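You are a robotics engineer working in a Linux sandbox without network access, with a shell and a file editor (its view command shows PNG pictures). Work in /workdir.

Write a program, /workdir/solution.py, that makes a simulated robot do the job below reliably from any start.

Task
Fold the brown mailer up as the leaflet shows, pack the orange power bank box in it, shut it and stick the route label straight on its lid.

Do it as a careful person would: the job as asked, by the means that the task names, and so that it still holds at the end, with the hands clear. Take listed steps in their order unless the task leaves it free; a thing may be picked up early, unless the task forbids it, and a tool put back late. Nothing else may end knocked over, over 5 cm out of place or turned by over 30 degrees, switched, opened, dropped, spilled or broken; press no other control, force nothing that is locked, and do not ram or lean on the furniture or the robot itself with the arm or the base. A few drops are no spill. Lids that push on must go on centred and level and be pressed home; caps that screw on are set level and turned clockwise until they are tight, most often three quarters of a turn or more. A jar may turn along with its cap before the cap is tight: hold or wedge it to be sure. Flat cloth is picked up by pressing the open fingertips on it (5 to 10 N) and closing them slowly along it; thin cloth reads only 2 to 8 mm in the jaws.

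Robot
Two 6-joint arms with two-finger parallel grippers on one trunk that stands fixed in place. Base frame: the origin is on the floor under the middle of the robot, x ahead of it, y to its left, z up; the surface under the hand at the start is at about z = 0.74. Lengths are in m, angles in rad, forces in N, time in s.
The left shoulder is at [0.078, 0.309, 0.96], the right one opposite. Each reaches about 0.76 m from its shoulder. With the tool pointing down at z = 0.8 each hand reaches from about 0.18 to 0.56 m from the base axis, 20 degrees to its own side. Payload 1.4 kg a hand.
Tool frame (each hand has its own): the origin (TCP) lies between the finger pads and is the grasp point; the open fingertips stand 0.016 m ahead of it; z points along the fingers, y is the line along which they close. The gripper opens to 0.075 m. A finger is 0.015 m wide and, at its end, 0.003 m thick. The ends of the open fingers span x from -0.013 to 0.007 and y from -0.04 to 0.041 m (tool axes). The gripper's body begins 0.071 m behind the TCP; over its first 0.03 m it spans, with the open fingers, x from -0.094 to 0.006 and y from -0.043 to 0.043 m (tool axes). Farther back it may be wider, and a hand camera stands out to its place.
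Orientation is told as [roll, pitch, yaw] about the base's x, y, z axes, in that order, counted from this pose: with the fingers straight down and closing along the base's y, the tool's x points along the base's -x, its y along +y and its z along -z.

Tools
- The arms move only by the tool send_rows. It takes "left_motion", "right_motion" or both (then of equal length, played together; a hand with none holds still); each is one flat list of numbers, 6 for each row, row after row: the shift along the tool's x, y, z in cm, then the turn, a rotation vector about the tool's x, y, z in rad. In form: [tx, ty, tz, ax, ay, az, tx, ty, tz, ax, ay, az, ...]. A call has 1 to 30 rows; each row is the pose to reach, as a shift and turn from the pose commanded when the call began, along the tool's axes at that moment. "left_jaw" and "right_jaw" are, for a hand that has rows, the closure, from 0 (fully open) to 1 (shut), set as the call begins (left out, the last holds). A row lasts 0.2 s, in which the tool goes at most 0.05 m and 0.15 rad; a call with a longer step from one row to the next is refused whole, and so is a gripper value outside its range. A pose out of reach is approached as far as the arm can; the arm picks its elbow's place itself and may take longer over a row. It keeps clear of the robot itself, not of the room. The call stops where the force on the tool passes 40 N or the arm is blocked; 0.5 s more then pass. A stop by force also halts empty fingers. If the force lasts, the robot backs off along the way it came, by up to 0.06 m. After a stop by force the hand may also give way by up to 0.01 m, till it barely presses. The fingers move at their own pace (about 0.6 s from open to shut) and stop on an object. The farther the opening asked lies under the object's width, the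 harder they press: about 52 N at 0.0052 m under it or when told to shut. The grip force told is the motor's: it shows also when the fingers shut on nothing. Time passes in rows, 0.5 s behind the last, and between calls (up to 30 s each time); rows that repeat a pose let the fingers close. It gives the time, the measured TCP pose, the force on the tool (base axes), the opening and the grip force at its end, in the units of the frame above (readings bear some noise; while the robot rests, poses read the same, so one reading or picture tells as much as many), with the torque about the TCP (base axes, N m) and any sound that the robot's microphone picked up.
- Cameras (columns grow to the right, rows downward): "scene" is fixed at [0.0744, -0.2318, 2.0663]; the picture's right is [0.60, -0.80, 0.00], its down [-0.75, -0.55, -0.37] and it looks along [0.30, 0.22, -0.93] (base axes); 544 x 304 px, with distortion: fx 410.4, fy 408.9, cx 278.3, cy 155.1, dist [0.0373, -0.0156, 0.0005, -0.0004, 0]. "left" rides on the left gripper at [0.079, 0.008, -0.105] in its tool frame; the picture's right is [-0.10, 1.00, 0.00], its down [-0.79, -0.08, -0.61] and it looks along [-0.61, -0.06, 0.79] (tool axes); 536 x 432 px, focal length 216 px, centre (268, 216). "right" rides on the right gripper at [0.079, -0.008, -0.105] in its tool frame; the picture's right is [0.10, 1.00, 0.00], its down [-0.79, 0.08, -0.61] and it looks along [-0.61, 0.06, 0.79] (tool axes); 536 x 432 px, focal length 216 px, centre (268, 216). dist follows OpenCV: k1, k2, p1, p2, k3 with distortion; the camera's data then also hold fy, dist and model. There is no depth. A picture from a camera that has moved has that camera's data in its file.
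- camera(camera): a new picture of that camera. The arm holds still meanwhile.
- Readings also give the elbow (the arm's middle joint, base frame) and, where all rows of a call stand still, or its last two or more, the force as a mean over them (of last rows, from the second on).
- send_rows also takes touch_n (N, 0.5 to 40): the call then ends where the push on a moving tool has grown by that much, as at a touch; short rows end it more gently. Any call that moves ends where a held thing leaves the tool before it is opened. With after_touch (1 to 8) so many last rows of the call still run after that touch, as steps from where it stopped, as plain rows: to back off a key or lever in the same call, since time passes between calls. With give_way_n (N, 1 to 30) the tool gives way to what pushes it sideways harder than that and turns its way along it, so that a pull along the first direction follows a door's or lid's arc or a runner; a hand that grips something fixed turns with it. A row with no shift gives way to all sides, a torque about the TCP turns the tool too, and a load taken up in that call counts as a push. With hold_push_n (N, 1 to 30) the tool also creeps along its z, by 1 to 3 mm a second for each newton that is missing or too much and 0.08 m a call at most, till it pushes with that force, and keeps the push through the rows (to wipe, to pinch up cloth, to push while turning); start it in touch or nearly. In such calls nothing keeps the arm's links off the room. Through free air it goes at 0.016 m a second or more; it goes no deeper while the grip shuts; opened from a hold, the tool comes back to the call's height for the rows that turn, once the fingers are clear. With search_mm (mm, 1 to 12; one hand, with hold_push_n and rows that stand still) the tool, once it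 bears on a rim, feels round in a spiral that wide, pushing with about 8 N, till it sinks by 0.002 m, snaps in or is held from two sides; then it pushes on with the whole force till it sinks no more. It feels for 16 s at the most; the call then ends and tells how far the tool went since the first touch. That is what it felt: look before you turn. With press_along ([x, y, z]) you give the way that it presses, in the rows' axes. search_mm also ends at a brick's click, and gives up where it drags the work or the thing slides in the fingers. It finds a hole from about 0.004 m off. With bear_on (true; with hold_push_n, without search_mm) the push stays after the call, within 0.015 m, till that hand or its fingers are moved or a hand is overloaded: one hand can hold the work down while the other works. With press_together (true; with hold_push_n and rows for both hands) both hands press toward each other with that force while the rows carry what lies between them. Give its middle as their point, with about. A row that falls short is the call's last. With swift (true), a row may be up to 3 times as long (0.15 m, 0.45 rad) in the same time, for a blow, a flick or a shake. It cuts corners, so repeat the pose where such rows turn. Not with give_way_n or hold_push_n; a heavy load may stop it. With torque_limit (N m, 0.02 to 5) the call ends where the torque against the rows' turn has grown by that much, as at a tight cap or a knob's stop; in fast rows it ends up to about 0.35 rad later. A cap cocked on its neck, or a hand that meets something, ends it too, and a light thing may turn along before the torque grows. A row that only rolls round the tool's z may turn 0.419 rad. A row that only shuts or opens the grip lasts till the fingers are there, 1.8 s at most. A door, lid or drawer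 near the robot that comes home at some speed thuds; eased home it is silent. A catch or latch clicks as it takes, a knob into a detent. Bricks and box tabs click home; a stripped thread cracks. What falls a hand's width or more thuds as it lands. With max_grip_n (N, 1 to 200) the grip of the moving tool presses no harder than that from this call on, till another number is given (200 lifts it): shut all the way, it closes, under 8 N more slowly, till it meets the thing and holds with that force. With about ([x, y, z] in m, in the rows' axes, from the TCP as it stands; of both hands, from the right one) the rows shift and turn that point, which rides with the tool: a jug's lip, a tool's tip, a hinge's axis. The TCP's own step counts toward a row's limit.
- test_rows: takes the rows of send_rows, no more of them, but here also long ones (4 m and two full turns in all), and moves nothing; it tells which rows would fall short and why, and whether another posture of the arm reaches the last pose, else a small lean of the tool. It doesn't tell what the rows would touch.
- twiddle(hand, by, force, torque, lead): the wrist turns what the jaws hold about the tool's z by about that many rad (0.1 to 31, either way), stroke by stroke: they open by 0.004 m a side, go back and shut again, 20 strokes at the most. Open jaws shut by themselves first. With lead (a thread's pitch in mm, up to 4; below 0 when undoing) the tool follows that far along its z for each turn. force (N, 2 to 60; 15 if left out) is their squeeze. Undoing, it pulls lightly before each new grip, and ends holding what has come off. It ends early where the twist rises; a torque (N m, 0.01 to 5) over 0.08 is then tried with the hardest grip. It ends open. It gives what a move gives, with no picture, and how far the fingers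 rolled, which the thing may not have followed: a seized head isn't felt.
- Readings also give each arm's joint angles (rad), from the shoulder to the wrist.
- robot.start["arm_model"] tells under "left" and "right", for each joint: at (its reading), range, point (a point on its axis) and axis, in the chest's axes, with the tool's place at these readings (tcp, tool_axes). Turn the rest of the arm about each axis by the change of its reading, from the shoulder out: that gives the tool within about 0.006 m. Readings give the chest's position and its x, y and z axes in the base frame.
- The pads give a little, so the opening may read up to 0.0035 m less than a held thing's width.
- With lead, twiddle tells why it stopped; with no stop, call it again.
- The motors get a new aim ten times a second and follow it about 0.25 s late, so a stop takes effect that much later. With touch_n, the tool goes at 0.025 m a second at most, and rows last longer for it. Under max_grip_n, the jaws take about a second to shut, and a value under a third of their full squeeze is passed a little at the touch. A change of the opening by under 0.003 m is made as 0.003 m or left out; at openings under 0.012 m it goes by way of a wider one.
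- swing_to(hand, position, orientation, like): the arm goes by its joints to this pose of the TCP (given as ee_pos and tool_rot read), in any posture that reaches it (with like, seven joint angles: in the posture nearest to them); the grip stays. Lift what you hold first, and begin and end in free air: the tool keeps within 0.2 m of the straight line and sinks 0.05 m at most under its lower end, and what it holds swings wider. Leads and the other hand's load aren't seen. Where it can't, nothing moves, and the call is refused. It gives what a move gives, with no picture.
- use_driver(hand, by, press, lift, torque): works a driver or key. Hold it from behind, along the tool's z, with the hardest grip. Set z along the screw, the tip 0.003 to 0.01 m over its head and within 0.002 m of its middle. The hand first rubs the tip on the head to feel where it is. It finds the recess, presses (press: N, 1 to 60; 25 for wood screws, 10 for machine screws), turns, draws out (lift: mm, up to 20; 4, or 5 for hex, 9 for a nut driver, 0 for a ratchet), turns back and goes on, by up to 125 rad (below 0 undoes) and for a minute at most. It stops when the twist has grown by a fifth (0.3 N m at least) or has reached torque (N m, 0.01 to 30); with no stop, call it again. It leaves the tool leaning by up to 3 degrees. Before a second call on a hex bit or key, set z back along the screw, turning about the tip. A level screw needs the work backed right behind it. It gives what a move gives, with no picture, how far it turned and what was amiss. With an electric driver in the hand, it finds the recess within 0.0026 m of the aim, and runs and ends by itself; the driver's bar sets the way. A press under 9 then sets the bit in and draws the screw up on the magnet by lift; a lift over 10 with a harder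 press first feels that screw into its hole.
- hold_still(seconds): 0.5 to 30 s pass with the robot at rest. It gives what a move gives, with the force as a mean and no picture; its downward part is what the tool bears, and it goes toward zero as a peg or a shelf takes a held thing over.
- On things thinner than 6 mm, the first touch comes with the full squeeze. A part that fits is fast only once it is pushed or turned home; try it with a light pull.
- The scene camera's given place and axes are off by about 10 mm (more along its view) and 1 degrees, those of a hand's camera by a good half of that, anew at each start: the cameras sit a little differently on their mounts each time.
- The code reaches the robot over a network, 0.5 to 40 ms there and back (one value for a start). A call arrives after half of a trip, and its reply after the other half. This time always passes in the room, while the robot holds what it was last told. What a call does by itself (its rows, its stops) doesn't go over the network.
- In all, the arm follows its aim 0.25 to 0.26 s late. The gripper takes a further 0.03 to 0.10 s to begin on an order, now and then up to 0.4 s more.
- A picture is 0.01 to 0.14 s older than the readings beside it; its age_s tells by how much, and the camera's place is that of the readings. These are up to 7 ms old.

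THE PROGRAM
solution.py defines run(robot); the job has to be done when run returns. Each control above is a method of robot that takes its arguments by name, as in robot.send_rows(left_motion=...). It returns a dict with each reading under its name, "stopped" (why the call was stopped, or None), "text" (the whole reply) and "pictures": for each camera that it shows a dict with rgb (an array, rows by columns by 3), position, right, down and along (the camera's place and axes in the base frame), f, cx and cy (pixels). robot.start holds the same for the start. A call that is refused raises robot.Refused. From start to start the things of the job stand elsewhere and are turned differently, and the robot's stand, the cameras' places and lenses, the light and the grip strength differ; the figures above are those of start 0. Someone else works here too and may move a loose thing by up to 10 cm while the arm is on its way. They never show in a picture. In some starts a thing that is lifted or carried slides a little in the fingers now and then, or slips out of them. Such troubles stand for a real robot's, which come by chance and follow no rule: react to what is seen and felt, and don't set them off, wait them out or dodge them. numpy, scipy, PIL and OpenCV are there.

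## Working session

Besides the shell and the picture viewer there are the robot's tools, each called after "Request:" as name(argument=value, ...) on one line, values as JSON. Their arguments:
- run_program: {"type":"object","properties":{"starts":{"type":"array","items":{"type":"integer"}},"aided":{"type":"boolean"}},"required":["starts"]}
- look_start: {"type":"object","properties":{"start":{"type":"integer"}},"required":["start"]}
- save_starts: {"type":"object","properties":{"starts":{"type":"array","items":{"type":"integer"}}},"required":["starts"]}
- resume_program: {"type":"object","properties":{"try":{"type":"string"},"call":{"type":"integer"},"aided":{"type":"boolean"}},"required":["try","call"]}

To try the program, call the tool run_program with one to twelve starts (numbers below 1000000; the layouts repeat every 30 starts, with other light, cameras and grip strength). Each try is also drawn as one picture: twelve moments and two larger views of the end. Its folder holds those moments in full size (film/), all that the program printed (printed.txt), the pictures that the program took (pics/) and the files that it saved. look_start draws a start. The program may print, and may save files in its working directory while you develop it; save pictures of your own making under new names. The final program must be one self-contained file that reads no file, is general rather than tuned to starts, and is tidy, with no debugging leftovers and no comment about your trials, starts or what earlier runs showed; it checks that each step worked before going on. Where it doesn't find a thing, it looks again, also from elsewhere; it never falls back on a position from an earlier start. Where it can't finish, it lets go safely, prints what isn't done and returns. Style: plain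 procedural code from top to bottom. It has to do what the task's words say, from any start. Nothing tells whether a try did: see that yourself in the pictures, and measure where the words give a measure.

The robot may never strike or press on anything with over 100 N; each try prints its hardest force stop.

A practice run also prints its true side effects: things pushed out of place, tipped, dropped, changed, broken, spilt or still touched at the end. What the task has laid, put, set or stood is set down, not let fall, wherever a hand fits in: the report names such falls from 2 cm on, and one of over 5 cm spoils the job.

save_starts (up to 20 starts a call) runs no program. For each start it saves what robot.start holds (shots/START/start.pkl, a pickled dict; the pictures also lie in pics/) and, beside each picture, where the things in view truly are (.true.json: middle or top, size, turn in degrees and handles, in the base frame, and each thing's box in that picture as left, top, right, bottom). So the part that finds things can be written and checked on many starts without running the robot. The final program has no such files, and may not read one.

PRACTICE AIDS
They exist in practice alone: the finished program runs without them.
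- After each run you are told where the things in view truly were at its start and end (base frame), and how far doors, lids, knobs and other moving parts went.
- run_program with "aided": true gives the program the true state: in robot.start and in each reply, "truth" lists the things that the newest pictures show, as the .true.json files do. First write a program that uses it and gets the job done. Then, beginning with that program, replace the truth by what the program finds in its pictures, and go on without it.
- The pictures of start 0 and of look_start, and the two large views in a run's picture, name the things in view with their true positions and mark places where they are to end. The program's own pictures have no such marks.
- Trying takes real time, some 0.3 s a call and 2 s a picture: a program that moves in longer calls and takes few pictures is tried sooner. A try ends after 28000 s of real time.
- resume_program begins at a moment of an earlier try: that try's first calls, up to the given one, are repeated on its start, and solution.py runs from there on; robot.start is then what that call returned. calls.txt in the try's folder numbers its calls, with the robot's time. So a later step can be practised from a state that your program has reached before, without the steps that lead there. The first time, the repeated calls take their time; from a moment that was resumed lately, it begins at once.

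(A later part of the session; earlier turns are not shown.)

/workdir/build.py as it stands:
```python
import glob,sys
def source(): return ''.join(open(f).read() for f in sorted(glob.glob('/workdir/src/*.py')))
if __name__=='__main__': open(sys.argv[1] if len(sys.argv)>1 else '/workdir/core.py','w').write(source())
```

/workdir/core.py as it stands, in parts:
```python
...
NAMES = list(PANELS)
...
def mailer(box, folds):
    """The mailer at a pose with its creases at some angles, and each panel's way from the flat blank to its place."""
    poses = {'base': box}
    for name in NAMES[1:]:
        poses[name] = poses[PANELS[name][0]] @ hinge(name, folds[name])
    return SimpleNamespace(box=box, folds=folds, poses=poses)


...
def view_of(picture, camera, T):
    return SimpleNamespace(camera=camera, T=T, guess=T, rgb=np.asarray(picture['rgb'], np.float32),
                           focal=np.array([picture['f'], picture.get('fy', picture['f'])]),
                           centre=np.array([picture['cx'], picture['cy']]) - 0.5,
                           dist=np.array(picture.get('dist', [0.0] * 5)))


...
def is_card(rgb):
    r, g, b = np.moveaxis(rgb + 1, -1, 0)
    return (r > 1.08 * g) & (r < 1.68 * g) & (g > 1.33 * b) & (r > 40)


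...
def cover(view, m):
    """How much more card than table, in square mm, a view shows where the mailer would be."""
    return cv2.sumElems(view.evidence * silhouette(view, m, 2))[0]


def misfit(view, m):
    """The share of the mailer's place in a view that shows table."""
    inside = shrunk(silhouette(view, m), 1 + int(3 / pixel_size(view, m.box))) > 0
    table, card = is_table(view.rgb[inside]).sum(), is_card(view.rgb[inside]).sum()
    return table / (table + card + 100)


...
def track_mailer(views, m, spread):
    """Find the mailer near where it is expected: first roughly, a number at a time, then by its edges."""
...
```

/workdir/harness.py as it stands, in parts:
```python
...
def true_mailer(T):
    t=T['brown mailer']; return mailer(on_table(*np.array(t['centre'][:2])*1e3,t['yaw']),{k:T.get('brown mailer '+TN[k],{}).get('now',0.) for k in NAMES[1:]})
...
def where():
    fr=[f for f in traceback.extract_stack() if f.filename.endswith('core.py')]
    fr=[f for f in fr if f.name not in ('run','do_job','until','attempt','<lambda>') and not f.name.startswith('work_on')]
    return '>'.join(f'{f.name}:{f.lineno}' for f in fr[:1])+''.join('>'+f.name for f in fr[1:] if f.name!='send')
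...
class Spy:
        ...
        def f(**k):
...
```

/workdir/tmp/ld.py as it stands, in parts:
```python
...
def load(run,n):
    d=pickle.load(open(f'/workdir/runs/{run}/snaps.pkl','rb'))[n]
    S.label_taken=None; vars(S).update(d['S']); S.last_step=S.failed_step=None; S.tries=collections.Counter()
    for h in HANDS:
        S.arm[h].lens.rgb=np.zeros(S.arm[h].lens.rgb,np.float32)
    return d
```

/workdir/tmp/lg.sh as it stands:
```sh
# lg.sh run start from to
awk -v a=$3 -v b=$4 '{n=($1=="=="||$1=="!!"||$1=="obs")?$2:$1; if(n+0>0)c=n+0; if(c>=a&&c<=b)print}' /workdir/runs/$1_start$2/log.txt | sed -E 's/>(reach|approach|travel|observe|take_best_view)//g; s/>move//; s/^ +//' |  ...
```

```bash
cd /workdir; cat src/d_vision.py; ls tmp | head -100; cat tmp/pv.py
```

```text
# ---------------------------------------------------------------- pictures

def lens_pose(picture):
    u, _, vt = np.linalg.svd(np.array([picture['right'], picture['down'], picture['along']]).T)
    return pose(np.array(picture['position']) * 1e3, u @ vt)


def view_of(picture, camera, T):
    return SimpleNamespace(camera=camera, T=T, guess=T, rgb=np.asarray(picture['rgb'], np.float32),
                           focal=np.array([picture['f'], picture.get('fy', picture['f'])]),
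                           centre=np.array([picture['cx'], picture['cy']]) - 0.5,
                           dist=np.array(picture.get('dist', [0.0] * 5)))


def look(camera):
    """Take a picture; it comes with the best guess of where the camera was."""
    picture = S.robot.camera(camera=camera)['pictures'][camera]
    if camera == 'scene':
        return view_of(picture, camera, S.scene)
    arm = S.arm[camera]
    read = motor_angles(camera, lens_pose(picture) @ inverse(arm.given_mount))
    if np.abs(read - arm.read).max() < 0.08:
        arm.read = read
    return view_of(picture, camera, tool_pose(camera) @ arm.mount)


def project(view, points):
    """Pixels and depths of points."""
    local = (points - view.T[:3, 3]) @ view.T[:3, :3]
    depth = np.maximum(local[..., 2], np.maximum(np.abs(local[..., :2]).max(-1) / 3, 1e-3))
    x, y = local[..., 0] / depth, local[..., 1] / depth
    if view.dist.any():
        k1, k2, p1, p2, k3 = view.dist
        r = np.minimum(x * x + y * y, 1)
        grow = 1 + r * (k1 + r * (k2 + r * k3))
        x, y = x * grow + 2 * p1 * x * y + p2 * (r + 2 * x * x), y * grow + p1 * (r + 2 * y * y) + 2 * p2 * x * y
    return np.stack([x, y], -1) * view.focal + view.centre, local[..., 2]


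def pixel_size(view, frame):
    return np.linalg.norm(view.T[:3, 3] - frame[:3, 3]) / view.focal[0]


def sample(image, pixels):
    """Values at pixels, in between them too; 0 outside the picture."""
    where = [pixels[..., 1], pixels[..., 0]]
    if image.ndim == 2:
        return map_coordinates(image, where, order=1)
    return np.stack([map_coordinates(image[..., k], where, order=1) for k in range(image.shape[2])], -1)


def blurred(image, pixels):
    return cv2.GaussianBlur(image.astype(np.float32), (0, 0), pixels)


def is_card(rgb):
    r, g, b = np.moveaxis(rgb + 1, -1, 0)
    return (r > 1.08 * g) & (r < 1.68 * g) & (g > 1.33 * b) & (r > 40)


def is_table(rgb):
    r, g, b = np.moveaxis(rgb + 1, -1, 0)
    return (g > 1.35 * r) & (b > 1.2 * r) & (b < 1.45 * g) & (g > 22)


def orangeness(rgb):
    return np.clip((rgb[..., 0] - 1.25 * rgb[..., 1] - 12) / 22, 0, 1)


def whiteness(rgb):
    return np.clip((rgb.min(-1) - 90) / 70, 0, 1)


def search_outline(view, frame, outline, inside, outside, stages):
    """Shift and turn a frame, level, till its outline best parts `inside` from `outside`; and how well, up to 1.

    outline(frame) gives points and their outward directions in the picture.
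    Each stage is how far to shift and in what steps, then the same for the turn.
    """
    for reach, step, turns, turn_step in stages:
        blur = max(0.5, 0.4 * step / pixel_size(view, frame))
        within, without = blurred(inside, blur), blurred(outside, blur)
        shifts = np.arange(-reach, reach + step / 2, step)
        grid = np.stack(np.meshgrid(shifts, shifts, [0]), -1).reshape(-1, 1, 3)
        begin, best = frame, -1
        for yaw in np.arange(-turns, turns + turn_step / 2, turn_step):
            turned = nudged(begin, np.r_[0, 0, 0, Z * np.radians(yaw)])
            points, outward = outline(turned)
            pixels, margin = project(view, points + grid)[0], outward * (0.6 + 1.5 * blur)
            scores = (sample(within, pixels - margin) * sample(without, pixels + margin)).sum(1) / max(len(points), 1)
            if scores.max() > best:
                best, frame = scores.max(), nudged(turned, np.r_[grid[scores.argmax(), 0], 0, 0, 0])
    return frame, best


def block_outline(view, T, half, count=60):
    corners = apply(T, np.array(list(itertools.product((-1, 1), repeat=3))) * half)
    ring = corners[cv2.convexHull(project(view, corners)[0].astype(np.float32), returnPoints=False).ravel()]
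    sides = np.roll(ring, -1, 0) - ring
    ends = np.cumsum(np.linalg.norm(sides, axis=1))
    places = np.interp((np.arange(count) + 0.5) / count * ends[-1], np.r_[0, ends], np.arange(len(ring) + 1))
    side = places.astype(int)
    points = ring[side] + sides[side] * (places - side)[:, None]
    along = project(view, points + unit(sides[side]))[0] - project(view, points)[0]
    return points, unit(along + 1e-9)[:, ::-1] * [1, -1]


# ---------------------------------------------------------------- seeing the mailer

def list_edges():
    """Points along the panels' edges on the flat blank, their outward normals and their panels."""
    points, normals, owners = [], [], []
    for index, outline in enumerate(OUTLINE.values()):
        for a, b in zip(outline, np.roll(outline, -1, 0)):
            length = np.linalg.norm(b - a)
            if length > 7.5:
                for t in np.linspace(3 / length, 1 - 3 / length, int(length / 4)):
                    points.append(a + (b - a) * t)
                    normals.append(np.cross(b - a, Z) / length)
                    owners.append(index)
    return np.array(points), np.array(normals), np.array(owners)


def draw_blank():
    """A map of the flat blank, a pixel a millimetre, that tells the panel at each place."""
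    plan = np.full((560, 560), -1, np.int16)
    for index, outline in enumerate(OUTLINE.values()):
        cv2.fillPoly(plan, [np.round((outline[:, :2] + 279.5) * 16).astype(np.int32)], index, shift=4)
    return plan


def list_carriers():
    """carriers[i, j] tells whether the crease of panel j moves panel i."""
    carriers = np.eye(len(NAMES), dtype=bool)
    for i, name in enumerate(NAMES[1:], 1):
        carriers[i] |= carriers[NAMES.index(PANELS[name][0])]
    return carriers


EDGE_POINTS, EDGE_NORMALS, EDGE_OWNERS = list_edges()
PLAN = draw_blank()
CARRIERS = list_carriers()


def edge_places(m):
    poses = np.array(list(m.poses.values()))[EDGE_OWNERS]
    return rotated(poses[:, :3, :3], EDGE_POINTS) + poses[:, :3, 3]


def first_hits(poses, eye, points):
    """Along rays from the eye through points: the first panel met (or -1), and how far away it is."""
    rays = unit(points - eye)
    local = inverse(poses)
    origins = local[:, :3, :3] @ eye + local[:, :3, 3]
    directions = rays @ np.swapaxes(local[:, :3, :3], 1, 2)
    reach = (CARD / 2 - origins[:, 2:]) / (directions[..., 2] + 1e-9)
    places = np.clip(origins[:, None, :2] + directions[..., :2] * reach[..., None] + 280, 0, 559).astype(int)
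    reach[(PLAN[places[..., 1], places[..., 0]] != np.arange(len(poses))[:, None]) | (reach < 0)] = np.inf
    return np.where(np.isfinite(reach.min(0)), reach.argmin(0), -1), reach.min(0)


def visible_edges(view, m, chosen=slice(None)):
    """The edge points that a view shows: place, panel, pixel, outward direction, and if no panel is behind them."""
    poses, eye, owners = np.array(list(m.poses.values())), view.T[:3, 3], EDGE_OWNERS[chosen]
    R = poses[owners, :3, :3]
    points = np.einsum('nij,nj->ni', R, EDGE_POINTS[chosen]) + poses[owners, :3, 3]
    normals, faces = np.einsum('nij,nj->ni', R, EDGE_NORMALS[chosen]), R[:, :, 2]
    facing, tangents = ((eye - points) * faces).sum(1), np.cross(normals, faces)
    points = points - faces * (np.sign(facing * ((eye - points) * normals).sum(1)) * CARD / 2)[:, None]
    across = unit(np.cross(tangents, points - eye))
    across *= np.sign((across * normals).sum(1))[:, None]
    pixels, depth = project(view, points)
    distance = np.linalg.norm(points - eye, axis=1)
    _, nearest = first_hits(poses, eye, points)
    behind, beyond = first_hits(poses, eye, points + across * np.maximum(4, 3 * depth / view.focal[0])[:, None])
    outward = unit(project(view, points + tangents)[0] - pixels + 1e-9)[:, ::-1] * [1, -1]
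    outward *= np.sign((outward * (project(view, points + across)[0] - pixels)).sum(1))[:, None]
    size = np.array(view.rgb.shape[1::-1])
    keep = (depth > 30) & (nearest > distance - 8) & (pixels > 2).all(1) & (pixels < size - 3).all(1)
    keep &= (behind < 0) | (beyond > distance + 10)
    return SimpleNamespace(points=points[keep], owners=owners[keep], pixels=pixels[keep], outward=outward[keep],
                           clear=behind[keep] < 0)


def measure_edges(view, edges, reach):
    """How far outward of each edge point, in pixels, the card ends; and how much that can be trusted.

    An edge against the table counts fully. One against anything else counts a little, and only from close by.
    """
    offsets = np.arange(-reach - 3, reach + 3.01, 0.5)
    colours = sample(view.rgb, edges.pixels[:, None] + edges.outward[:, None] * offsets[:, None])
    card, n = is_card(colours[:, :-12]), np.arange(len(colours))
    warmth, shade = colours[..., 0] - 0.8 * colours[..., 1], np.log(colours + 12)
    outer = (warmth[:, 4:-8] - warmth[:, 8:-4]) / 8
    inner = np.abs(shade[:, 4:-8] - shade[:, 8:-4]).mean(-1) / 0.1
    misses, trust = np.zeros(len(n)), np.zeros(len(n))
    for step, fitting, worth in ((inner, card & (reach < 5) & (view.camera != 'scene'), 0.1),
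                                 (outer, card & is_table(colours[:, 12:]) & edges.clear[:, None], 1)):
        k = (step * fitting / (1 + (offsets[6:-6] / reach) ** 2))[:, 1:-1].argmax(1) + 1
        a, b, c = step[n, k - 1], step[n, k], step[n, k + 1]
        found = fitting[n, k] & (b > 1)
        misses[found] = (offsets[k + 6] + 0.25 * np.clip((a - c) / np.minimum(a - 2 * b + c, -1e-6), -2, 2))[found]
        trust[found] = worth
    return misses, trust


def edge_rates(view, edges, m):
    """How the edges move outward in the picture with the camera's twist, and with the mailer's twist and creases."""
    here = edges.points
    gradient = np.stack([((project(view, here + 0.1 * axis)[0] - edges.pixels) * edges.outward).sum(1) / 0.1
                         for axis in (X, Y, Z)], -1)
    camera = -np.c_[gradient, np.cross(here - view.T[:3, 3], gradient)]
    whole = np.c_[gradient, np.cross(here - m.box[:3, 3], gradient)]
    creases = [np.cross(here - apply(T, CREASE[name]), gradient) @ T[:3, :3] @ np.cross(OUTWARD[name], Z)
               for name, T in m.poses.items()]
    return camera, np.c_[whole, (np.radians(creases).T * CARRIERS[edges.owners])[:, 1:]]


def spreads(mm, degrees):
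    return np.maximum(np.r_[np.broadcast_to(mm, 3), np.radians(np.broadcast_to(degrees, 3))], 1e-5)


def varied(m, x):
    """The mailer with its pose and its creases changed by the numbers in x."""
    return mailer(nudged(m.box, x[:6]), {name: m.folds[name] + change for name, change in zip(NAMES[1:], x[6:])})


def fit_mailer(views, m, spread, camera_spreads, reaches, begin=0):
    """Fit the mailer's pose, its creases and the cameras' poses to the edges in some views.

    The spreads say how far each may be from what is given. The views' poses are changed in place.
    """
    shared, spread = len(spread), np.hstack([spread, *camera_spreads])
    x = np.hstack([np.zeros(shared) + begin] + [difference(view.T, view.guess) for view in views])
    for reach in reaches:
        now, rates, misses, trusts = varied(m, x), [], [], []
        for i, view in enumerate(views):
            edges = visible_edges(view, now)
            miss, trust = measure_edges(view, edges, reach / 2 + 1 if view.camera == 'scene' else reach)
            rate = np.zeros((len(miss), len(x)))
            rate[:, shared + 6 * i:shared + 6 * i + 6], rate[:, :shared] = edge_rates(view, edges, now)
            rates.append(rate)
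            misses.append(miss)
            trusts.append(trust)
        J, miss, trust, step = np.vstack(rates), np.concatenate(misses), np.concatenate(trusts), np.zeros(len(x))
        for scale in (reach / 2, reach / 3, reach / 5, reach / 6):
            weight = 0.5 * trust / (1 + ((miss - J @ step) / scale) ** 2) / max(1, reach / 4) ** 2
            information = (J.T * weight) @ J + np.diag(spread ** -2.0)
            step = np.linalg.solve(information, J.T @ (weight * miss) - x / spread ** 2)
        x += step
        for i, view in enumerate(views):
            view.T = nudged(view.guess, x[shared + 6 * i:shared + 6 * i + 6])
    good = np.abs(miss - J @ step)[trust == 1] < 0.8
    return SimpleNamespace(mailer=varied(m, x), changes=x[:shared], count=good.sum(), share=good.sum() / max(len(good), 1),
                           covariance=np.linalg.inv(information))


def search_mailer(view, m, stages):
    """Where on the table a view shows the mailer, folded as it is given."""
    def outline(box):
        edges = visible_edges(view, moved(m, box), slice(None, None, 3))
        return edges.points[edges.clear], edges.outward[edges.clear]

    card = is_card(view.rgb)
    return search_outline(view, m.box, outline, card, is_table(view.rgb) + 0.3 * ~card, stages)


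def silhouette(view, m, scale=1):
    """Where in a view, shrunk by a scale, the mailer would be."""
    pixels, depth = project(view, corners_of(m))
    pixels, first = np.round(((pixels + 0.5) / scale - 0.5) * 16).astype(np.int32), 0
    mask = np.zeros(np.array(view.rgb.shape[:2]) // scale, np.uint8)
    for outline in OUTLINE.values():
        own, first = slice(first, first + len(outline)), first + len(outline)
        if depth[own].min() > 5:
            cv2.fillPoly(mask, [pixels[own]], 1, shift=4)
    return mask


def shrunk(mask, pixels):
    return cv2.erode(mask.astype(np.uint8), np.ones((2 * pixels + 1,) * 2))


def cover(view, m):
    """How much more card than table, in square mm, a view shows where the mailer would be."""
    return cv2.sumElems(view.evidence * silhouette(view, m, 2))[0]


def misfit(view, m):
    """The share of the mailer's place in a view that shows table."""
    inside = shrunk(silhouette(view, m), 1 + int(3 / pixel_size(view, m.box))) > 0
    table, card = is_table(view.rgb[inside]).sum(), is_card(view.rgb[inside]).sum()
    return table / (table + card + 100)


def edge_support(view, m, index):
    """The same for the edges that one crease moves, by how many of them the view shows."""
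    edges = visible_edges(view, m, CARRIERS[EDGE_OWNERS, index])
    profile = sample(view.shade, edges.pixels[:, None] + edges.outward[:, None] * np.arange(-3, 4)[:, None])
    steps = np.abs(profile[:, 2:] - profile[:, :-2]).max(1)
    return 25 * ((np.minimum(steps / 0.2, 1) - 0.45) * is_card(sample(view.rgb, edges.pixels - 4 * edges.outward))).sum()


def mailer_spread(shift, turn_by, folds, slack=0.3):
    """How far the mailer, lying on the table, and its creases may be from what is expected."""
    return np.r_[spreads([shift, shift, 0.3], [0.2, 0.2, turn_by]), [folds.get(name, slack) for name in NAMES[1:]]]


def track_mailer(views, m, spread):
    """Find the mailer near where it is expected: first roughly, a number at a time, then by its edges."""
    for view in views:
        evidence = shrunk(is_card(view.rgb), 1).astype(np.float32) - shrunk(is_table(view.rgb), 1)
        view.evidence = cv2.resize(evidence, np.array(evidence.shape[::-1]) // 2, interpolation=cv2.INTER_AREA)
        view.evidence *= (2 * min(pixel_size(view, m.box), 2.5)) ** 2
        view.shade = np.log(blurred(view.rgb[..., 0], 0.7) + 12)

    def scan(x, i, reach, count, close_views=()):
        def merit(x):
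            now = varied(m, x)
            return (sum(cover(view, now) for view in views) - 60 * ((x / spread) ** 2).sum()
                    + sum(edge_support(view, now, i - 5) for view in close_views))
        return max((x + t * np.diag(spread)[i] for t in np.linspace(-reach, reach, count)), key=merit)

    x, loose = np.zeros(len(spread)), np.flatnonzero(spread > np.r_[spreads(2, 1), [4] * len(FLAT)])
    cameras = [spreads(1, 0.04) if view.camera == 'scene' else spreads(1.3, 0.3) for view in views]
    for reach, count in ((2.5, 11), (1.5, 9), (1, 9), (0.4, 5)):
        for i in loose:
            x = scan(x, i, reach, count)
    x = fit_mailer(views, m, spread, cameras, (12, 9, 6, 5), x).changes
    for i in loose[loose > 5]:
        x = scan(x, i, 3, 25, [view for view in views if view.camera != 'scene'])
    return fit_mailer(views, m, spread, cameras, (4, 4, 3), x)


a.png
b.png
cal.pkl
cals.pkl
coll.pkl
coll2.pkl
coll_b.npy
coll_h.npy
ct.py
dry
dryA.txt
dryB.txt
dryall.sh
e1.py
e2.py
e3.py
e4.py
e5.py
ears.py
exp_e1.py
exp_tuck.py
fits.pkl
fr.py
gat.py
hh.py
ld.py
lg.sh
m0.png
m1.png
m1.txt
m2.txt
map8.py
mv.py
o1.txt
o2.txt
or.pkl
or.py
or2.pkl
or2.py
oracle.pkl
ov.py
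p.sh
ph.py
pin.py
pv.py
q.py
r.py
rooms.pkl
short.py
src_0722
src_0915
src_ctx12
stub_full.py
sub.py
t1.py
t_bank.py
t_cal.py
t_fr.py
t_g.py
t_hyp.py
t_l.py
t_l2.py
t_l3.py
t_or.py
t_or2.py
t_reach.py
t_room.py
t_station.py
t_track.py
t_w.py
top.py
wr.py
"""pv.py run call... : pictures of a run"""
import sys,pickle,cv2,numpy as np
from PIL import Image,ImageDraw
P=pickle.load(open(f'/workdir/runs/{sys.argv[1]}/pics.pkl','rb'))['pics']; W=[]
for n in map(int,sys.argv[2:]):
    p=min(P,key=lambda p:abs(p['n']-n)); im=Image.fromarray(cv2.imdecode(p['picture']['rgb'],1))
    if p['camera']=='scene':
        T=p['T']; c=np.array(p['truth']['brown mailer']['centre'])*1e3; l=(c-T[:3,3])@T[:3,:3]; u=(l[:2]/l[2]*p['picture']['f']+[p['picture']['cx'],p['picture']['cy']]).astype(int)
        im=im.crop((u[0]-89,u[1]-72,u[0]+89,u[1]+72)).resize((536,432),Image.BICUBIC)
    else: im=im.rotate(180)
    ImageDraw.Draw(im).text((3,3),f"{p['n']} {p['camera']}",fill=(255,255,0)); W.append(im)
c=min(3,len(W)); O=Image.new('RGB',(536*c,432*((len(W)+c-1)//c)))
for i,a in enumerate(W): O.paste(a,(i%c*536,i//c*432))
O.save('/workdir/tmp/a.png')
```

```bash
cd /workdir; cat harness.py; cat tmp/ld.py; cat tmp/dryall.sh
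```

```text
"""dev only: logs against the truth, snapshots for resume"""
import pickle,glob,copy,sys,time,os,traceback,io
import core
from core import *
np.set_printoptions(precision=0,suppress=True,linewidth=200)
TN={'front':'front wall','back':'back wall','lid':'lid','tuck':'tuck flap'}
for m,s in (('+','right '),('-','left ')):
    for a,b in (('front ear','front ear'),('back ear','back ear'),('outer','outer wall'),('top','wall top'),('inner','inner wall'),('wing','lid wing')): TN[a+m]=s+b
def short(k): return (''.join(w[0] for w in k.split()) if ' ' in k else k[:2])+(k[-1] if k[-1] in '+-' else '')
def true_mailer(T):
    t=T['brown mailer']; return mailer(on_table(*np.array(t['centre'][:2])*1e3,t['yaw']),{k:T.get('brown mailer '+TN[k],{}).get('now',0.) for k in NAMES[1:]})
def I(a): return '('+','.join('%.0f'%v for v in np.ravel(a))+')'
D=SimpleNamespace(n=0,t=0,truth={},fresh=set(),pics=[],snaps={},last={},box=None,obs=[],moves=[],dry=False,stop=None)
def log(*a):
    with open('log.txt','a') as f: print(*a,file=f)
def where():
    fr=[f for f in traceback.extract_stack() if f.filename.endswith('core.py')]
    fr=[f for f in fr if f.name not in ('run','do_job','until','attempt','<lambda>') and not f.name.startswith('work_on')]
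    return '>'.join(f'{f.name}:{f.lineno}' for f in fr[:1])+''.join('>'+f.name for f in fr[1:] if f.name!='send')
def changes():
    if 'brown mailer' not in D.truth: return ''
    m=true_mailer(D.truth); out=[f'{short(k)}={v:.0f}' for k,v in m.folds.items() if abs(v-D.last.get(k,0))>1.5 and not D.last.update({k:v})]
    if D.box is None: D.box=m.box
    d=inverse(D.box)@m.box
    if np.abs(d[:2,3]).max()>2 or abs(yaw_of(d))>1.5: out.append('box'+I([*d[:2,3],yaw_of(d)])); D.box=m.box
    t=D.truth['brown mailer']
    if t['tilt']>1: out.append('tilt%d'%t['tilt'])
    for k,name in (('orange power bank box','bank'),('route label','label')):
        if k in D.truth:
            t=D.truth[k]; v=np.r_[np.array(t['centre'])*1e3,t['yaw'],t['tilt']]
            if np.abs(v-D.last.get(k,0)).max()>2.5: out.append(name+I(v)); D.last[k]=v
    return ' '.join(out)
class Spy:
    def __init__(s,rb): s.rb=rb; s.start=rb.start; s.Refused=rb.Refused; s.take(rb.start)
    def take(s,r):
        if r.get('truth'): D.fresh={t['name'] for t in r['truth']}
        for t in r.get('truth',[]): D.truth[t['name']]=t
        D.t=r.get('t',D.t)
    def __getattr__(s,name):
        def f(**k):
            r=getattr(s.rb,name)(**k); D.n+=name!='test_rows'; s.take(r); notes=[l[:400 if 'out of reach' in l else 120] for l in r.get('text','').split('\n') if re.search('heard|out of reach|stopped',l)]
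            hs=[h for h in HANDS if h+'_motion' in k]; tips=[]
            for h in hs:
                arm=S.arm[h]; keep=arm.read; arm.read=np.array(r[h+'_joint angles'])[JOINTS]
                if 'brown mailer' in D.truth: tips.append(h[0]+I(apply(inverse(true_mailer(D.truth).box)@tool_pose(h),TIP))+'e'+I(apply(tool_pose(h),TIP)-apply(forward(h,arm.q),TIP))+'g%.0f/%.0f'%(r[h+'_finger_gap']*1e3,r[h+'_finger_force'])+(' F'+I(r[h+'_contact_force']) if np.linalg.norm(r[h+'_contact_force'])>22 else ''))
                D.moves.append(dict(n=D.n,hand=h,aim=arm.aim.copy(),lead=np.copy(arm.lead),read=arm.read,push=arm.push,where=where(),rows=len(k[h+'_motion'])//6,stop=r['stopped'])); L=np.abs(arm.aim+arm.lead-arm.read)
                if L.max()>.1 and tips: tips[-1]+=' L%d:%.0f'%(L.argmax(),L.max()*100)
                arm.read=keep
            c=changes()
            if name!='camera' or c: log(' ',D.n,where(),*tips,c,*notes)
            if name=='camera':
                c=k['camera']; p=dict(r['pictures'][c]); p['rgb']=cv2.imencode('.png',np.asarray(p['rgb']))[1]
                D.pics.append(dict(n=D.n,camera=c,picture=p,T=S.scene if c=='scene' else tool_pose(c)@S.arm[c].mount,truth=copy.deepcopy(D.truth),fresh=set(D.fresh),where=where()))
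            return r
        return f
def state():
    d={k:v for k,v in vars(S).items() if k not in ('robot','last_step','failed_step','tries')}; d['arm']={h:SimpleNamespace(**{k:v for k,v in vars(a).items() if k!='lens'}) for h,a in S.arm.items()}
    for h,a in S.arm.items(): d['arm'][h].lens=SimpleNamespace(**{k:v for k,v in vars(a.lens).items()}); d['arm'][h].lens.rgb=a.lens.rgb.shape
    return copy.deepcopy(d)
def snap(): D.snaps[D.n]=dict(S=state(),truth=copy.deepcopy(D.truth),t=D.t)
def save(): pickle.dump(D.snaps,open('snaps.pkl','wb')); pickle.dump(D.moves,open('moves.pkl','wb')); pickle.dump(dict(pics=D.pics,obs=D.obs),open('pics.pkl','wb'))
def wrap_fn(name,make): setattr(core,name,make(getattr(core,name)))
def errors():
    if 'brown mailer' not in D.truth: return ''
    t=true_mailer(D.truth); d=inverse(t.box)@S.mailer.box
    return 'err'+I([*d[:2,3],yaw_of(d)])+' '+' '.join(f"{short(k)}{v:.0f}/{S.mailer.folds[k]:.0f}"+('' if 'brown mailer '+TN[k] in D.fresh else '?') for k,v in t.folds.items() if abs(v-S.mailer.folds[k])>3.5 or k=='front' and v<30)
class Stop(Exception): pass
def _attempt(f):
    def g(step,*a):
        if D.stop and D.stop(step.__name__,a): raise Stop()
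        snap(); log('==',D.n,step.__name__,*[I([*x[:2,3],yaw_of(x)]) if np.ndim(x) else x for x in a],'at',I([*S.mailer.box[:2,3],yaw_of(S.mailer.box)]),'t=%.0f cpu=%.0f'%(D.t,time.process_time())); f(step,*a)
    return g
def _observe(f):
    def g(*a,**k):
        n=D.n
        try: f(*a,**k)
        finally: log('  obs',D.n,''.join(p['camera'][0] for p in D.pics if p['n']>n),errors())
    return g
def _track(f):
    def g(views,m,spread):
        r=f(views,m,spread); D.obs.append(dict(n=D.n,count=len(views),box=m.box,folds=m.folds,spread=spread,fit=(r.mailer.box,r.mailer.folds)))
        mf=[misfit(v,r.mailer) for v in views]
        if max(mf)>.02 or r.count<80: log('    fit',r.count,np.round(mf,3).tolist())
        return r
    return g
def _agreed(f):
    def g(p):
        os_=p.options if isinstance(p.options,tuple) else [p.options]
        log('    plan %.0f'%p.room,*[f'{k}={v:.0f}' for o in os_ for k,v in (o if isinstance(o,dict) else {'_':o}).items()]); return f(p)
    return g
def _solve(f):
    def g(s,t,b):
        r=f(s,t,b)
        if len(t)==2 and r>1.1: pickle.dump((s,t,b,S.arm),open('badcal.pkl','wb'))
        if len(t)==2: log('    calibration',len(s),[v is not None for v in t.values()],'misfit %.2f'%r,errors())
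        return r
    return g
def _print(*a): print(D.n,*a); log('!!',D.n,*a)
def install():
    for n,w in (('attempt',_attempt),('observe',_observe),('track_mailer',_track),('agreed',_agreed),('solve_calibration',_solve)): wrap_fn(n,w)
    core.print=_print
def stages(first):
    fs=[core.fold_walls,core.fold_sides,core.pack_and_shut,core.label_lid]
    return lambda: [f() for f in fs[first:]]
def main(robot,res=None,stop=None,job=None):
    install(); D.stop=stop; spy=Spy(robot)
    try:
        if not res: core.run(spy)
        else:
            d=pickle.load(open(f'/workdir/runs/{res[0]}/snaps.pkl','rb'))[res[1]]; D.n=res[1]; now=dict(D.truth); D.truth={**d['truth'],**now}
            st=pickle.load(open('/workdir/shots/%d/start.pkl'%(int(res[0].split('start')[1])%30),'rb'))
            S.label_taken=None; vars(S).update(d['S']); S.robot=spy; S.last_step=S.failed_step=None; S.tries=collections.Counter(); S.clicks=0
            for h in HANDS: vars(S.arm[h]).setdefault('mishaps',np.zeros((0,6)))
            for h in HANDS:
                if hasattr(S.arm[h],'lens'): S.arm[h].lens.rgb=np.zeros(S.arm[h].lens.rgb,np.float32)
                else: S.arm[h].lens=view_of(st['pictures'][h],h,S.arm[h].mount)
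            if 'fixed' not in d['S']:
                S.fixed={}
                for mk,v in S.locked.items():
                    if v: note_locked(mk)
                if S.mailer.folds['lid']>77: S.fixed|={'lid': 90.5, 'tuck': 88, 'wing+': 90, 'wing-': 90}
                S.mailer=folded(S.mailer,S.fixed)
            old={h:S.arm[h].read for h in HANDS}; take_readings(robot.start); log('resumed: joints differ %.0f'%(max(np.abs(old[h]-S.arm[h].read).max() for h in HANDS)*1e3),errors())
            try: (job or core.do_job)(); print('Done.')
            except Failed as e: _print('Not done:',e)
    except Stop: snap(); log('== stop',D.n,'t=%.0f cpu=%.0f'%(D.t,time.process_time()))
    finally:
        snap(); save(); log('end',D.n,'t=%.0f cpu=%.0f'%(D.t,time.process_time()))
        os.system('cp /workdir/core.py .')
import sys,pickle,os
os.environ['OMP_NUM_THREADS']='1'
sys.path.insert(0,'/workdir')
import core,harness
from core import *
from harness import I
def load(run,n):
    d=pickle.load(open(f'/workdir/runs/{run}/snaps.pkl','rb'))[n]
    S.label_taken=None; vars(S).update(d['S']); S.last_step=S.failed_step=None; S.tries=collections.Counter()
    for h in HANDS:
        S.arm[h].lens.rgb=np.zeros(S.arm[h].lens.rgb,np.float32)
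    return d
cd /workdir; python build.py
L=${@:-$(seq 0 29)}
printf '%s\n' $L | xargs -P2 -I{} sh -c 'timeout 300 python dry.py {} 2>&1 | grep -v Done | tail -5 > tmp/dry/{}.txt'
for n in $L; do cat tmp/dry/$n.txt; done | cut -c1-170
```

```bash
cd /workdir; python tmp/pv.py 098_start71 539 540 541 543 547 548; cat tmp/t_track.py
```

```text
import sys; sys.path.insert(0,'/workdir')
from core import *
import pickle,glob,time
np.set_printoptions(precision=1,suppress=True,linewidth=200)
TN={'front':'front wall','back':'back wall','lid':'lid','tuck':'tuck flap'}
for m,s in (('+','right '),('-','left ')):
    for a,b in (('front ear','front ear'),('back ear','back ear'),('outer','outer wall'),('top','wall top'),('inner','inner wall'),('wing','lid wing')): TN[a+m]=s+b
def tm(T):
    t=T['brown mailer']; return mailer(on_table(*np.array(t['centre'][:2])*1e3,t['yaw']),{k:T.get('brown mailer '+TN[k],{}).get('now',0.) for k in NAMES[1:]})
L=lambda r:{p['n']:p for p in pickle.load(open(glob.glob(f'/workdir/runs/{r}*/pics.pkl')[0],'rb'))}
p=L('045')[50]; v=view_of(p['picture'],'scene',p['T']); v.T=p['box']@inverse(find_blank(v))@v.T; fit_mailer([v],mailer(p['box'],FLAT),mailer_spread(0,0,{}),[spreads(10,1)],(6,4,3,3,3)); SC=v.T
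print('bias',difference(p['box'],tm(p['truth']).box)*[1,1,1,57,57,57])
rng=np.random.default_rng(int(sys.argv[1]) if len(sys.argv)>1 else 0)
for r,ns,free in (('046',(87,),'front'),('046',(89,),'front'),('048',(93,95),'front'),('051',(176,),'front tuck'),('057',(143,),'front back lid'),('063',(159,160,161),'front,back,lid,back ear+,back ear-'),('063',(174,),'front back lid'),('063',(204,205,206),'front ear-,back ear-,back,lid'),('065',(217,218,219),'front ear-,back ear-,back,lid'),('065',(228,),'back'),('065',(248,249,250),'outer-,top-,lid'),('066',(266,267),'lid front back'),('066',(286,287,288),'front ear+,back ear+,lid'),('066',(296,),'lid'),('066',(321,),'lid'),('068',(360,),'lid tuck'),('070',(385,387),'lid,tuck,wing+,wing-'),('070',(398,),'lid,tuck,wing-'),('070',(406,407),'lid tuck'),('071',(404,),'lid tuck'),('072',(409,),'lid tuck'),('071',(424,),'lid tuck'),('072',(428,),'lid tuck'),('074',(459,),'lid')):
    P=L(r); free=free.split(',' if ',' in free else ' '); t=tm(P[ns[-1]]['truth']); out=[]; t0=time.time()
    for k in range(3):
        vs=[view_of(P[n]['picture'],P[n]['camera'],SC if P[n]['camera']=='scene' else P[n]['T']) for n in ns]
        sp=mailer_spread(8,4,{f:12 for f in free},1.5); x=sp*np.clip(rng.normal(size=len(sp))*1.2,-2,2)
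        f=track_mailer(vs,varied(t,x),sp); d=difference(f.mailer.box,t.box); sd=np.sqrt(np.diag(f.covariance))
        out.append('%4.1f %4.1f %4.1f ['%(d[0],d[1],d[5]*57)+' '.join('%.0f'%(f.mailer.folds[n]-t.folds[n]) for n in free)+']')
    print(r,''.join(P[n]['camera'][0] for n in ns),ns[0],' | '.join(out),'n',f.count,'sd',sd[[0,1]],np.array([sd[5+NAMES.index(n)] for n in free]),'%.1fs'%((time.time()-t0)/3))
```

View /workdir/tmp/a.png

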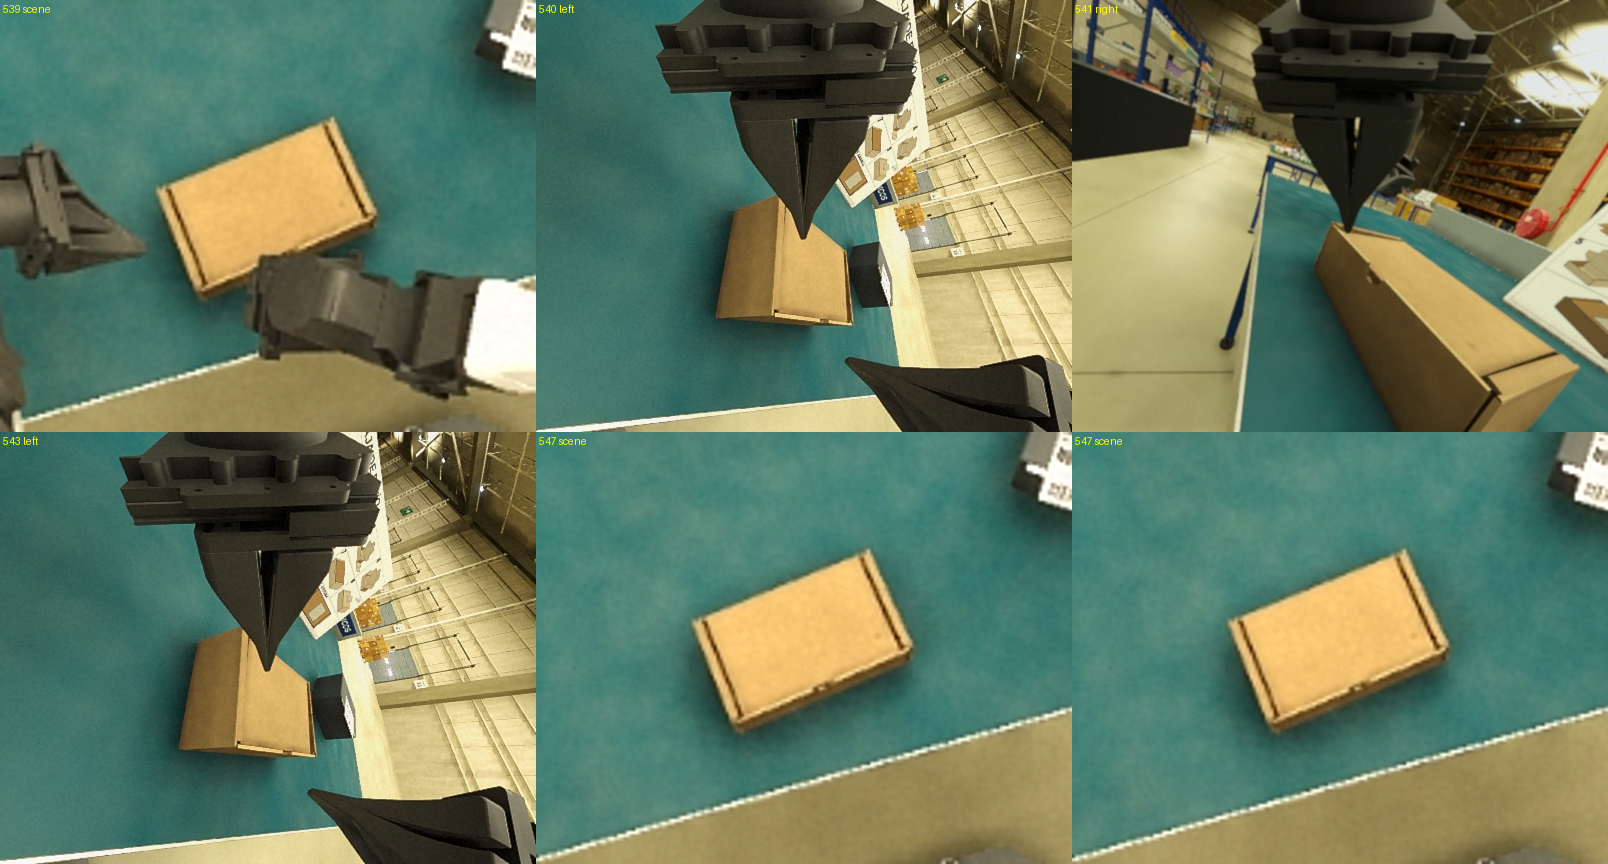

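```bash
cd /workdir; python build.py; cat > tmp/rt.py <<'E'
"""rt.py run call : replay the tracker calls made at a call"""
import sys; sys.path.insert(0,'/workdir/tmp')
from ld import *
np.set_printoptions(precision=2,suppress=True,linewidth=200)
run,n=sys.argv[1],int(sys.argv[2])
sn=pickle.load(open(f'/workdir/runs/{run}/snaps.pkl','rb')); load(run,max(k for k in sn if k<=n))
d=pickle.load(open(f'/workdir/runs/{run}/pics.pkl','rb')); P={p['n']:p for p in d['pics']}
for o in d['obs']:
    if o['n']==n:
        ps=[P[k] for k in range(n-o['count']+1,n+1)]
        vs=[view_of(dict(p['picture'],rgb=cv2.imdecode(p['picture']['rgb'],1)),p['camera'],p['T']) for p in ps]
        m=mailer(o['box'],o['folds']); f=track_mailer(vs,m,o['spread']); t=harness.true_mailer(ps[-1]['truth'])
        loose=[k for k,s in zip(NAMES[1:],o['spread'][6:]) if s>4]
        print(''.join(p['camera'][0] for p in ps),{k:(round(m.folds[k]),round(f.mailer.folds[k]),round(t.folds[k])) for k in loose},'count',f.count,'share %.2f'%f.share,'cover',[round(cover(v,f.mailer)) for v in vs],'true',[round(cover(v,t)) for v in vs],'misfit',np.array([misfit(v,f.mailer) for v in vs]))
im=np.hstack([cv2.resize(np.where(is_card(v.rgb)[...,None],[255,0,255],v.rgb).astype(np.uint8),(536,432)) for v in vs]); cv2.imwrite('/workdir/tmp/a.png',im[...,::-1])
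E
cd tmp; python rt.py 098_start71 547;  python rt.py 098_start71 541
```

```text
s {'lid': (72, 17, 91), 'tuck': (75, 74, 88), 'wing+': (86, 84, 89), 'wing-': (93, 92, 94)} count 404 share 0.71 cover [13362] true [13381] misfit [0.]
s {'lid': (5, 16, 91), 'tuck': (63, 66, 88), 'wing+': (89, 84, 89), 'wing-': (94, 79, 94)} count 414 share 0.75 cover [13362] true [13381] misfit [0.]
slr {'lid': (72, 87, 91), 'tuck': (75, 89, 88)} count 730 share 0.66 cover [13075, 22407, 33697] true [13075, 22446, 33709] misfit [0. 0. 0.]
slr {'lid': (5, 17, 91), 'tuck': (63, 33, 88)} count 603 share 0.66 cover [13075, 21101, 38462] true [13075, 22369, 33716] misfit [0.   0.14 0.09]
```

View /workdir/tmp/a.png

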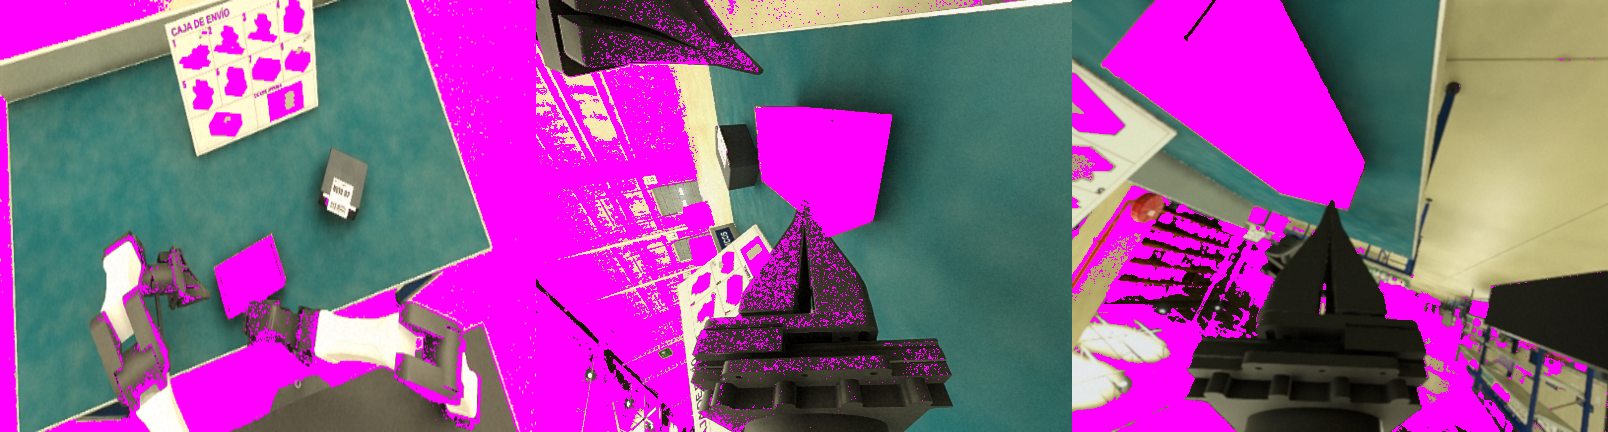

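```bash
cd /workdir; grep -n '^==\|^!!' runs/098_start63/log.txt | cut -d: -f2- | cut -c1-150 | awk '{printf "%s | ", $0} END {print ""}' | sed 's/ t=[0-9]* cpu=[0-9]*//g'; bash tmp/lg.sh 098 63 530 585 200
```

```text
== 79 park_bank at (383,80,-75) | == 90 pinch_front at (383,80,-75) | == 104 pinch_front at (380,80,-75) | !! 112 pinch_front went wrong: stopped in row 2 (left hand): the force on the tool passed its limit at 40 N (the readings are from after the stop); th | == 122 pinch_front at (380,80,-75) | == 136 pinch_front at (380,80,-75) | == 149 carry_by_front (410,60,0) at (380,80,-75) | == 176 fold_front at (411,77,-1) | == 191 raise_back at (415,72,-1) | !! 205 raise_back went wrong: stopped in row 16 (right hand): the force on the tool passed its limit at 40 N (the readings are from after the stop); t | == 219 fold_back at (409,64,-1) | == 257 carry_by_front (410,100,0) at (417,23,-5) | == 270 raise_back at (411,104,-0) | == 308 fold_back at (411,95,-0) | == 343 carry_by_front (410,60,-85) at (411,93,-0) | == 358 fold_ear front ear- at (412,60,-84) | == 382 fold_ear back ear- at (412,58,-85) | == 398 fold_ear back ear- at (405,50,-85) | == 414 nudge_back at (405,50,-85) | == 421 roll_side - at (404,50,-84) | == 462 let_go right 30 55 at (404,45,-85) | == 465 carry_by_side (410,200,-92) at (404,45,-85) | == 476 fold_ear front ear+ at (408,197,-92) | == 492 fold_ear back ear+ at (409,198,-92) | == 508 roll_side + at (409,199,-93) | == 558 let_go left 30 65 at (405,198,-93) | == 561 pack_bank at (405,198,-93) | == 586 fold_wing + at (408,198,-94) | == 613 fold_wing - at (400,196,-93) | == 642 shut_lid at (398,196,-94) | == 671 take_label at (398,196,-93) | == 680 lay_label at (398,196,-93) | !! 696 lay_label went wrong: the arm fell short of a pose | !! 702 back_off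 went wrong: the arm fell short of a pose | !! 705 back_off went wrong: the arm fell short of a pose | !! 708 back_off went wrong: the arm fell short of a pose | == 714 rub_label at (397,197,-94) | !! 714 rub_label went wrong: there is no room for the hand | == 719 rub_label at (397,198,-94) | !! 719 rub_label went wrong: there is no room for the hand | !! 724 Not done: the label is not rubbed down | 
530 fold_sides:2734>roll_side>seat_tab r(83,0,16)e(-2,1,-6)g14/5 
531 fold_sides:2734>roll_side>seat_tab>set_jaws r(84,0,16)e(-1,0,-6)g14/4 
532 fold_sides:2734>roll_side>seat_tab>wait 
533 fold_sides:2734>roll_side>seat_tab r(80,-1,12)e(-2,3,-3)g14/7 
534 fold_sides:2734>roll_side>seat_tab>wait 
535 fold_sides:2734>roll_side>seat_tab r(81,-2,9)e(-3,3,-6)g14/4 L3:13 fr=88 to+=70 in+=106
536 fold_sides:2734>roll_side>seat_tab>wait 
537 fold_sides:2734>roll_side>seat_tab r(83,-1,6)e(-3,1,-9)g14/4 
538 fold_sides:2734>roll_side>seat_tab>set_jaws r(82,-2,6)e(-4,1,-10)g14/3 
539 fold_sides:2734>roll_side>seat_tab r(83,0,13)e(-2,-0,-9)g15/3 
540 fold_sides:2734>roll_side>seat_tab>set_jaws r(85,4,20)e(3,-2,-2)g9/21 in+=110
541 fold_sides:2734>roll_side>seat_tab>wait 
542 fold_sides:2734>roll_side>seat_tab r(82,6,23)e(4,2,7)g9/21 
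543 fold_sides:2734>roll_side>seat_tab>wait to+=72 in+=108
544 fold_sides:2734>roll_side>seat_tab r(82,6,23)e(4,2,8)g9/22 L1:14 to+=76 in+=104
545 fold_sides:2734>roll_side>seat_tab>wait to+=79 in+=101
546 fold_sides:2734>roll_side>seat_tab r(87,5,18)e(4,-3,2)g9/21 
547 fold_sides:2734>roll_side>seat_tab>set_jaws r(87,5,18)e(4,-3,2)g15/0 in+=100
548 fold_sides:2734>roll_side>seat_tab r(84,6,22)e(4,-0,0)g15/0 
549 fold_sides:2734>roll_side>seat_tab>set_jaws r(85,6,23)e(4,-2,1)g9/6 to+=81 heard: click
550 fold_sides:2734>roll_side>seat_tab>wait 
551 fold_sides:2734>roll_side>seat_tab r(84,6,24)e(4,0,9)g9/7 
552 fold_sides:2734>roll_side>seat_tab>set_jaws r(87,-1,8)e(-3,-3,-7)g15/1 
553 fold_sides:2734>roll_side>let_go r(85,2,13)e(0,-2,-2)g15/0 in+=98
554 fold_sides:2734>roll_side>let_go>set_jaws r(82,5,20)e(4,1,4)g26/0 
555 fold_sides:2734>roll_side>let_go r(81,-39,68)e(2,3,3)g26/0 
obs 558 slr err(-1,0,-0) li-26/-11? tu44/0?
== 558 let_go left 30 65 at (405,198,-93) t=916 cpu=109
559 pack_and_shut:2740>let_go l(-86,-3,21)e(-4,-1,-3)g9/21 
560 pack_and_shut:2740>let_go>set_jaws l(-85,-1,22)e(-2,-1,-2)g30/0 in-=96
561 pack_and_shut:2740>let_go l(-85,-32,80)e(4,-1,3)g30/0 
== 561 pack_bank at (405,198,-93) t=946 cpu=135
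plan -2 side=1 turned=180 lean=28
562 pack_and_shut:2740>pack_bank>park r(707,-170,235)e(0,-0,1)g26/0 
563 pack_and_shut:2740>pack_bank>park>command_anew 
564 pack_and_shut:2740>pack_bank>take_bank l(-360,37,73)e(-1,1,-3)g75/0 
565 pack_and_shut:2740>pack_bank>take_bank>command_anew 
567 pack_and_shut:2740>pack_bank>take_bank l(-359,35,11)e(-2,-1,-0)g75/0 
568 pack_and_shut:2740>pack_bank>take_bank>grasp>set_jaws l(-358,35,7)e(-2,-2,-4)g49/15 
569 pack_and_shut:2740>pack_bank>take_bank>grasp>wait 
570 pack_and_shut:2740>pack_bank l(-360,38,54)e(1,-1,-2)g49/16 bank(466,554,802,137,1)
571 pack_and_shut:2740>pack_bank l(-99,-8,193)e(-2,99,101)g49/15 L5:72 bank(402,307,926,-14,25)
572 pack_and_shut:2740>pack_bank l(3,-4,85)e(-3,-3,-7)g49/15 bank(403,196,832,-93,1)
obs 574 sl err(-1,-1,-1) li-26/-10 tu44/0
575 pack_and_shut:2740>pack_bank l(1,-3,85)e(-3,-2,-7)g49/15 
576 pack_and_shut:2740>pack_bank>set_bank_down l(-0,-3,42)e(-2,-1,22)g49/15 to+=85 in+=95 bank(403,198,789,-93,0)
577 pack_and_shut:2740>pack_bank>set_bank_down l(-0,-3,43)e(-3,-1,32)g49/15 
578 pack_and_shut:2740>pack_bank>set_bank_down>set_jaws l(-0,3,45)e(3,-1,34)g62/0 bank(404,199,758,-93,0)
579 pack_and_shut:2740>pack_bank>set_bank_down l(-2,4,102)e(5,0,3)g62/0 
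fit 207 [0.001, 0.032]
fit 222 [0.182, 0.0]
585 pack_and_shut:2740>pack_bank>park l(-288,-228,235)e(-0,0,1)g62/0 
```

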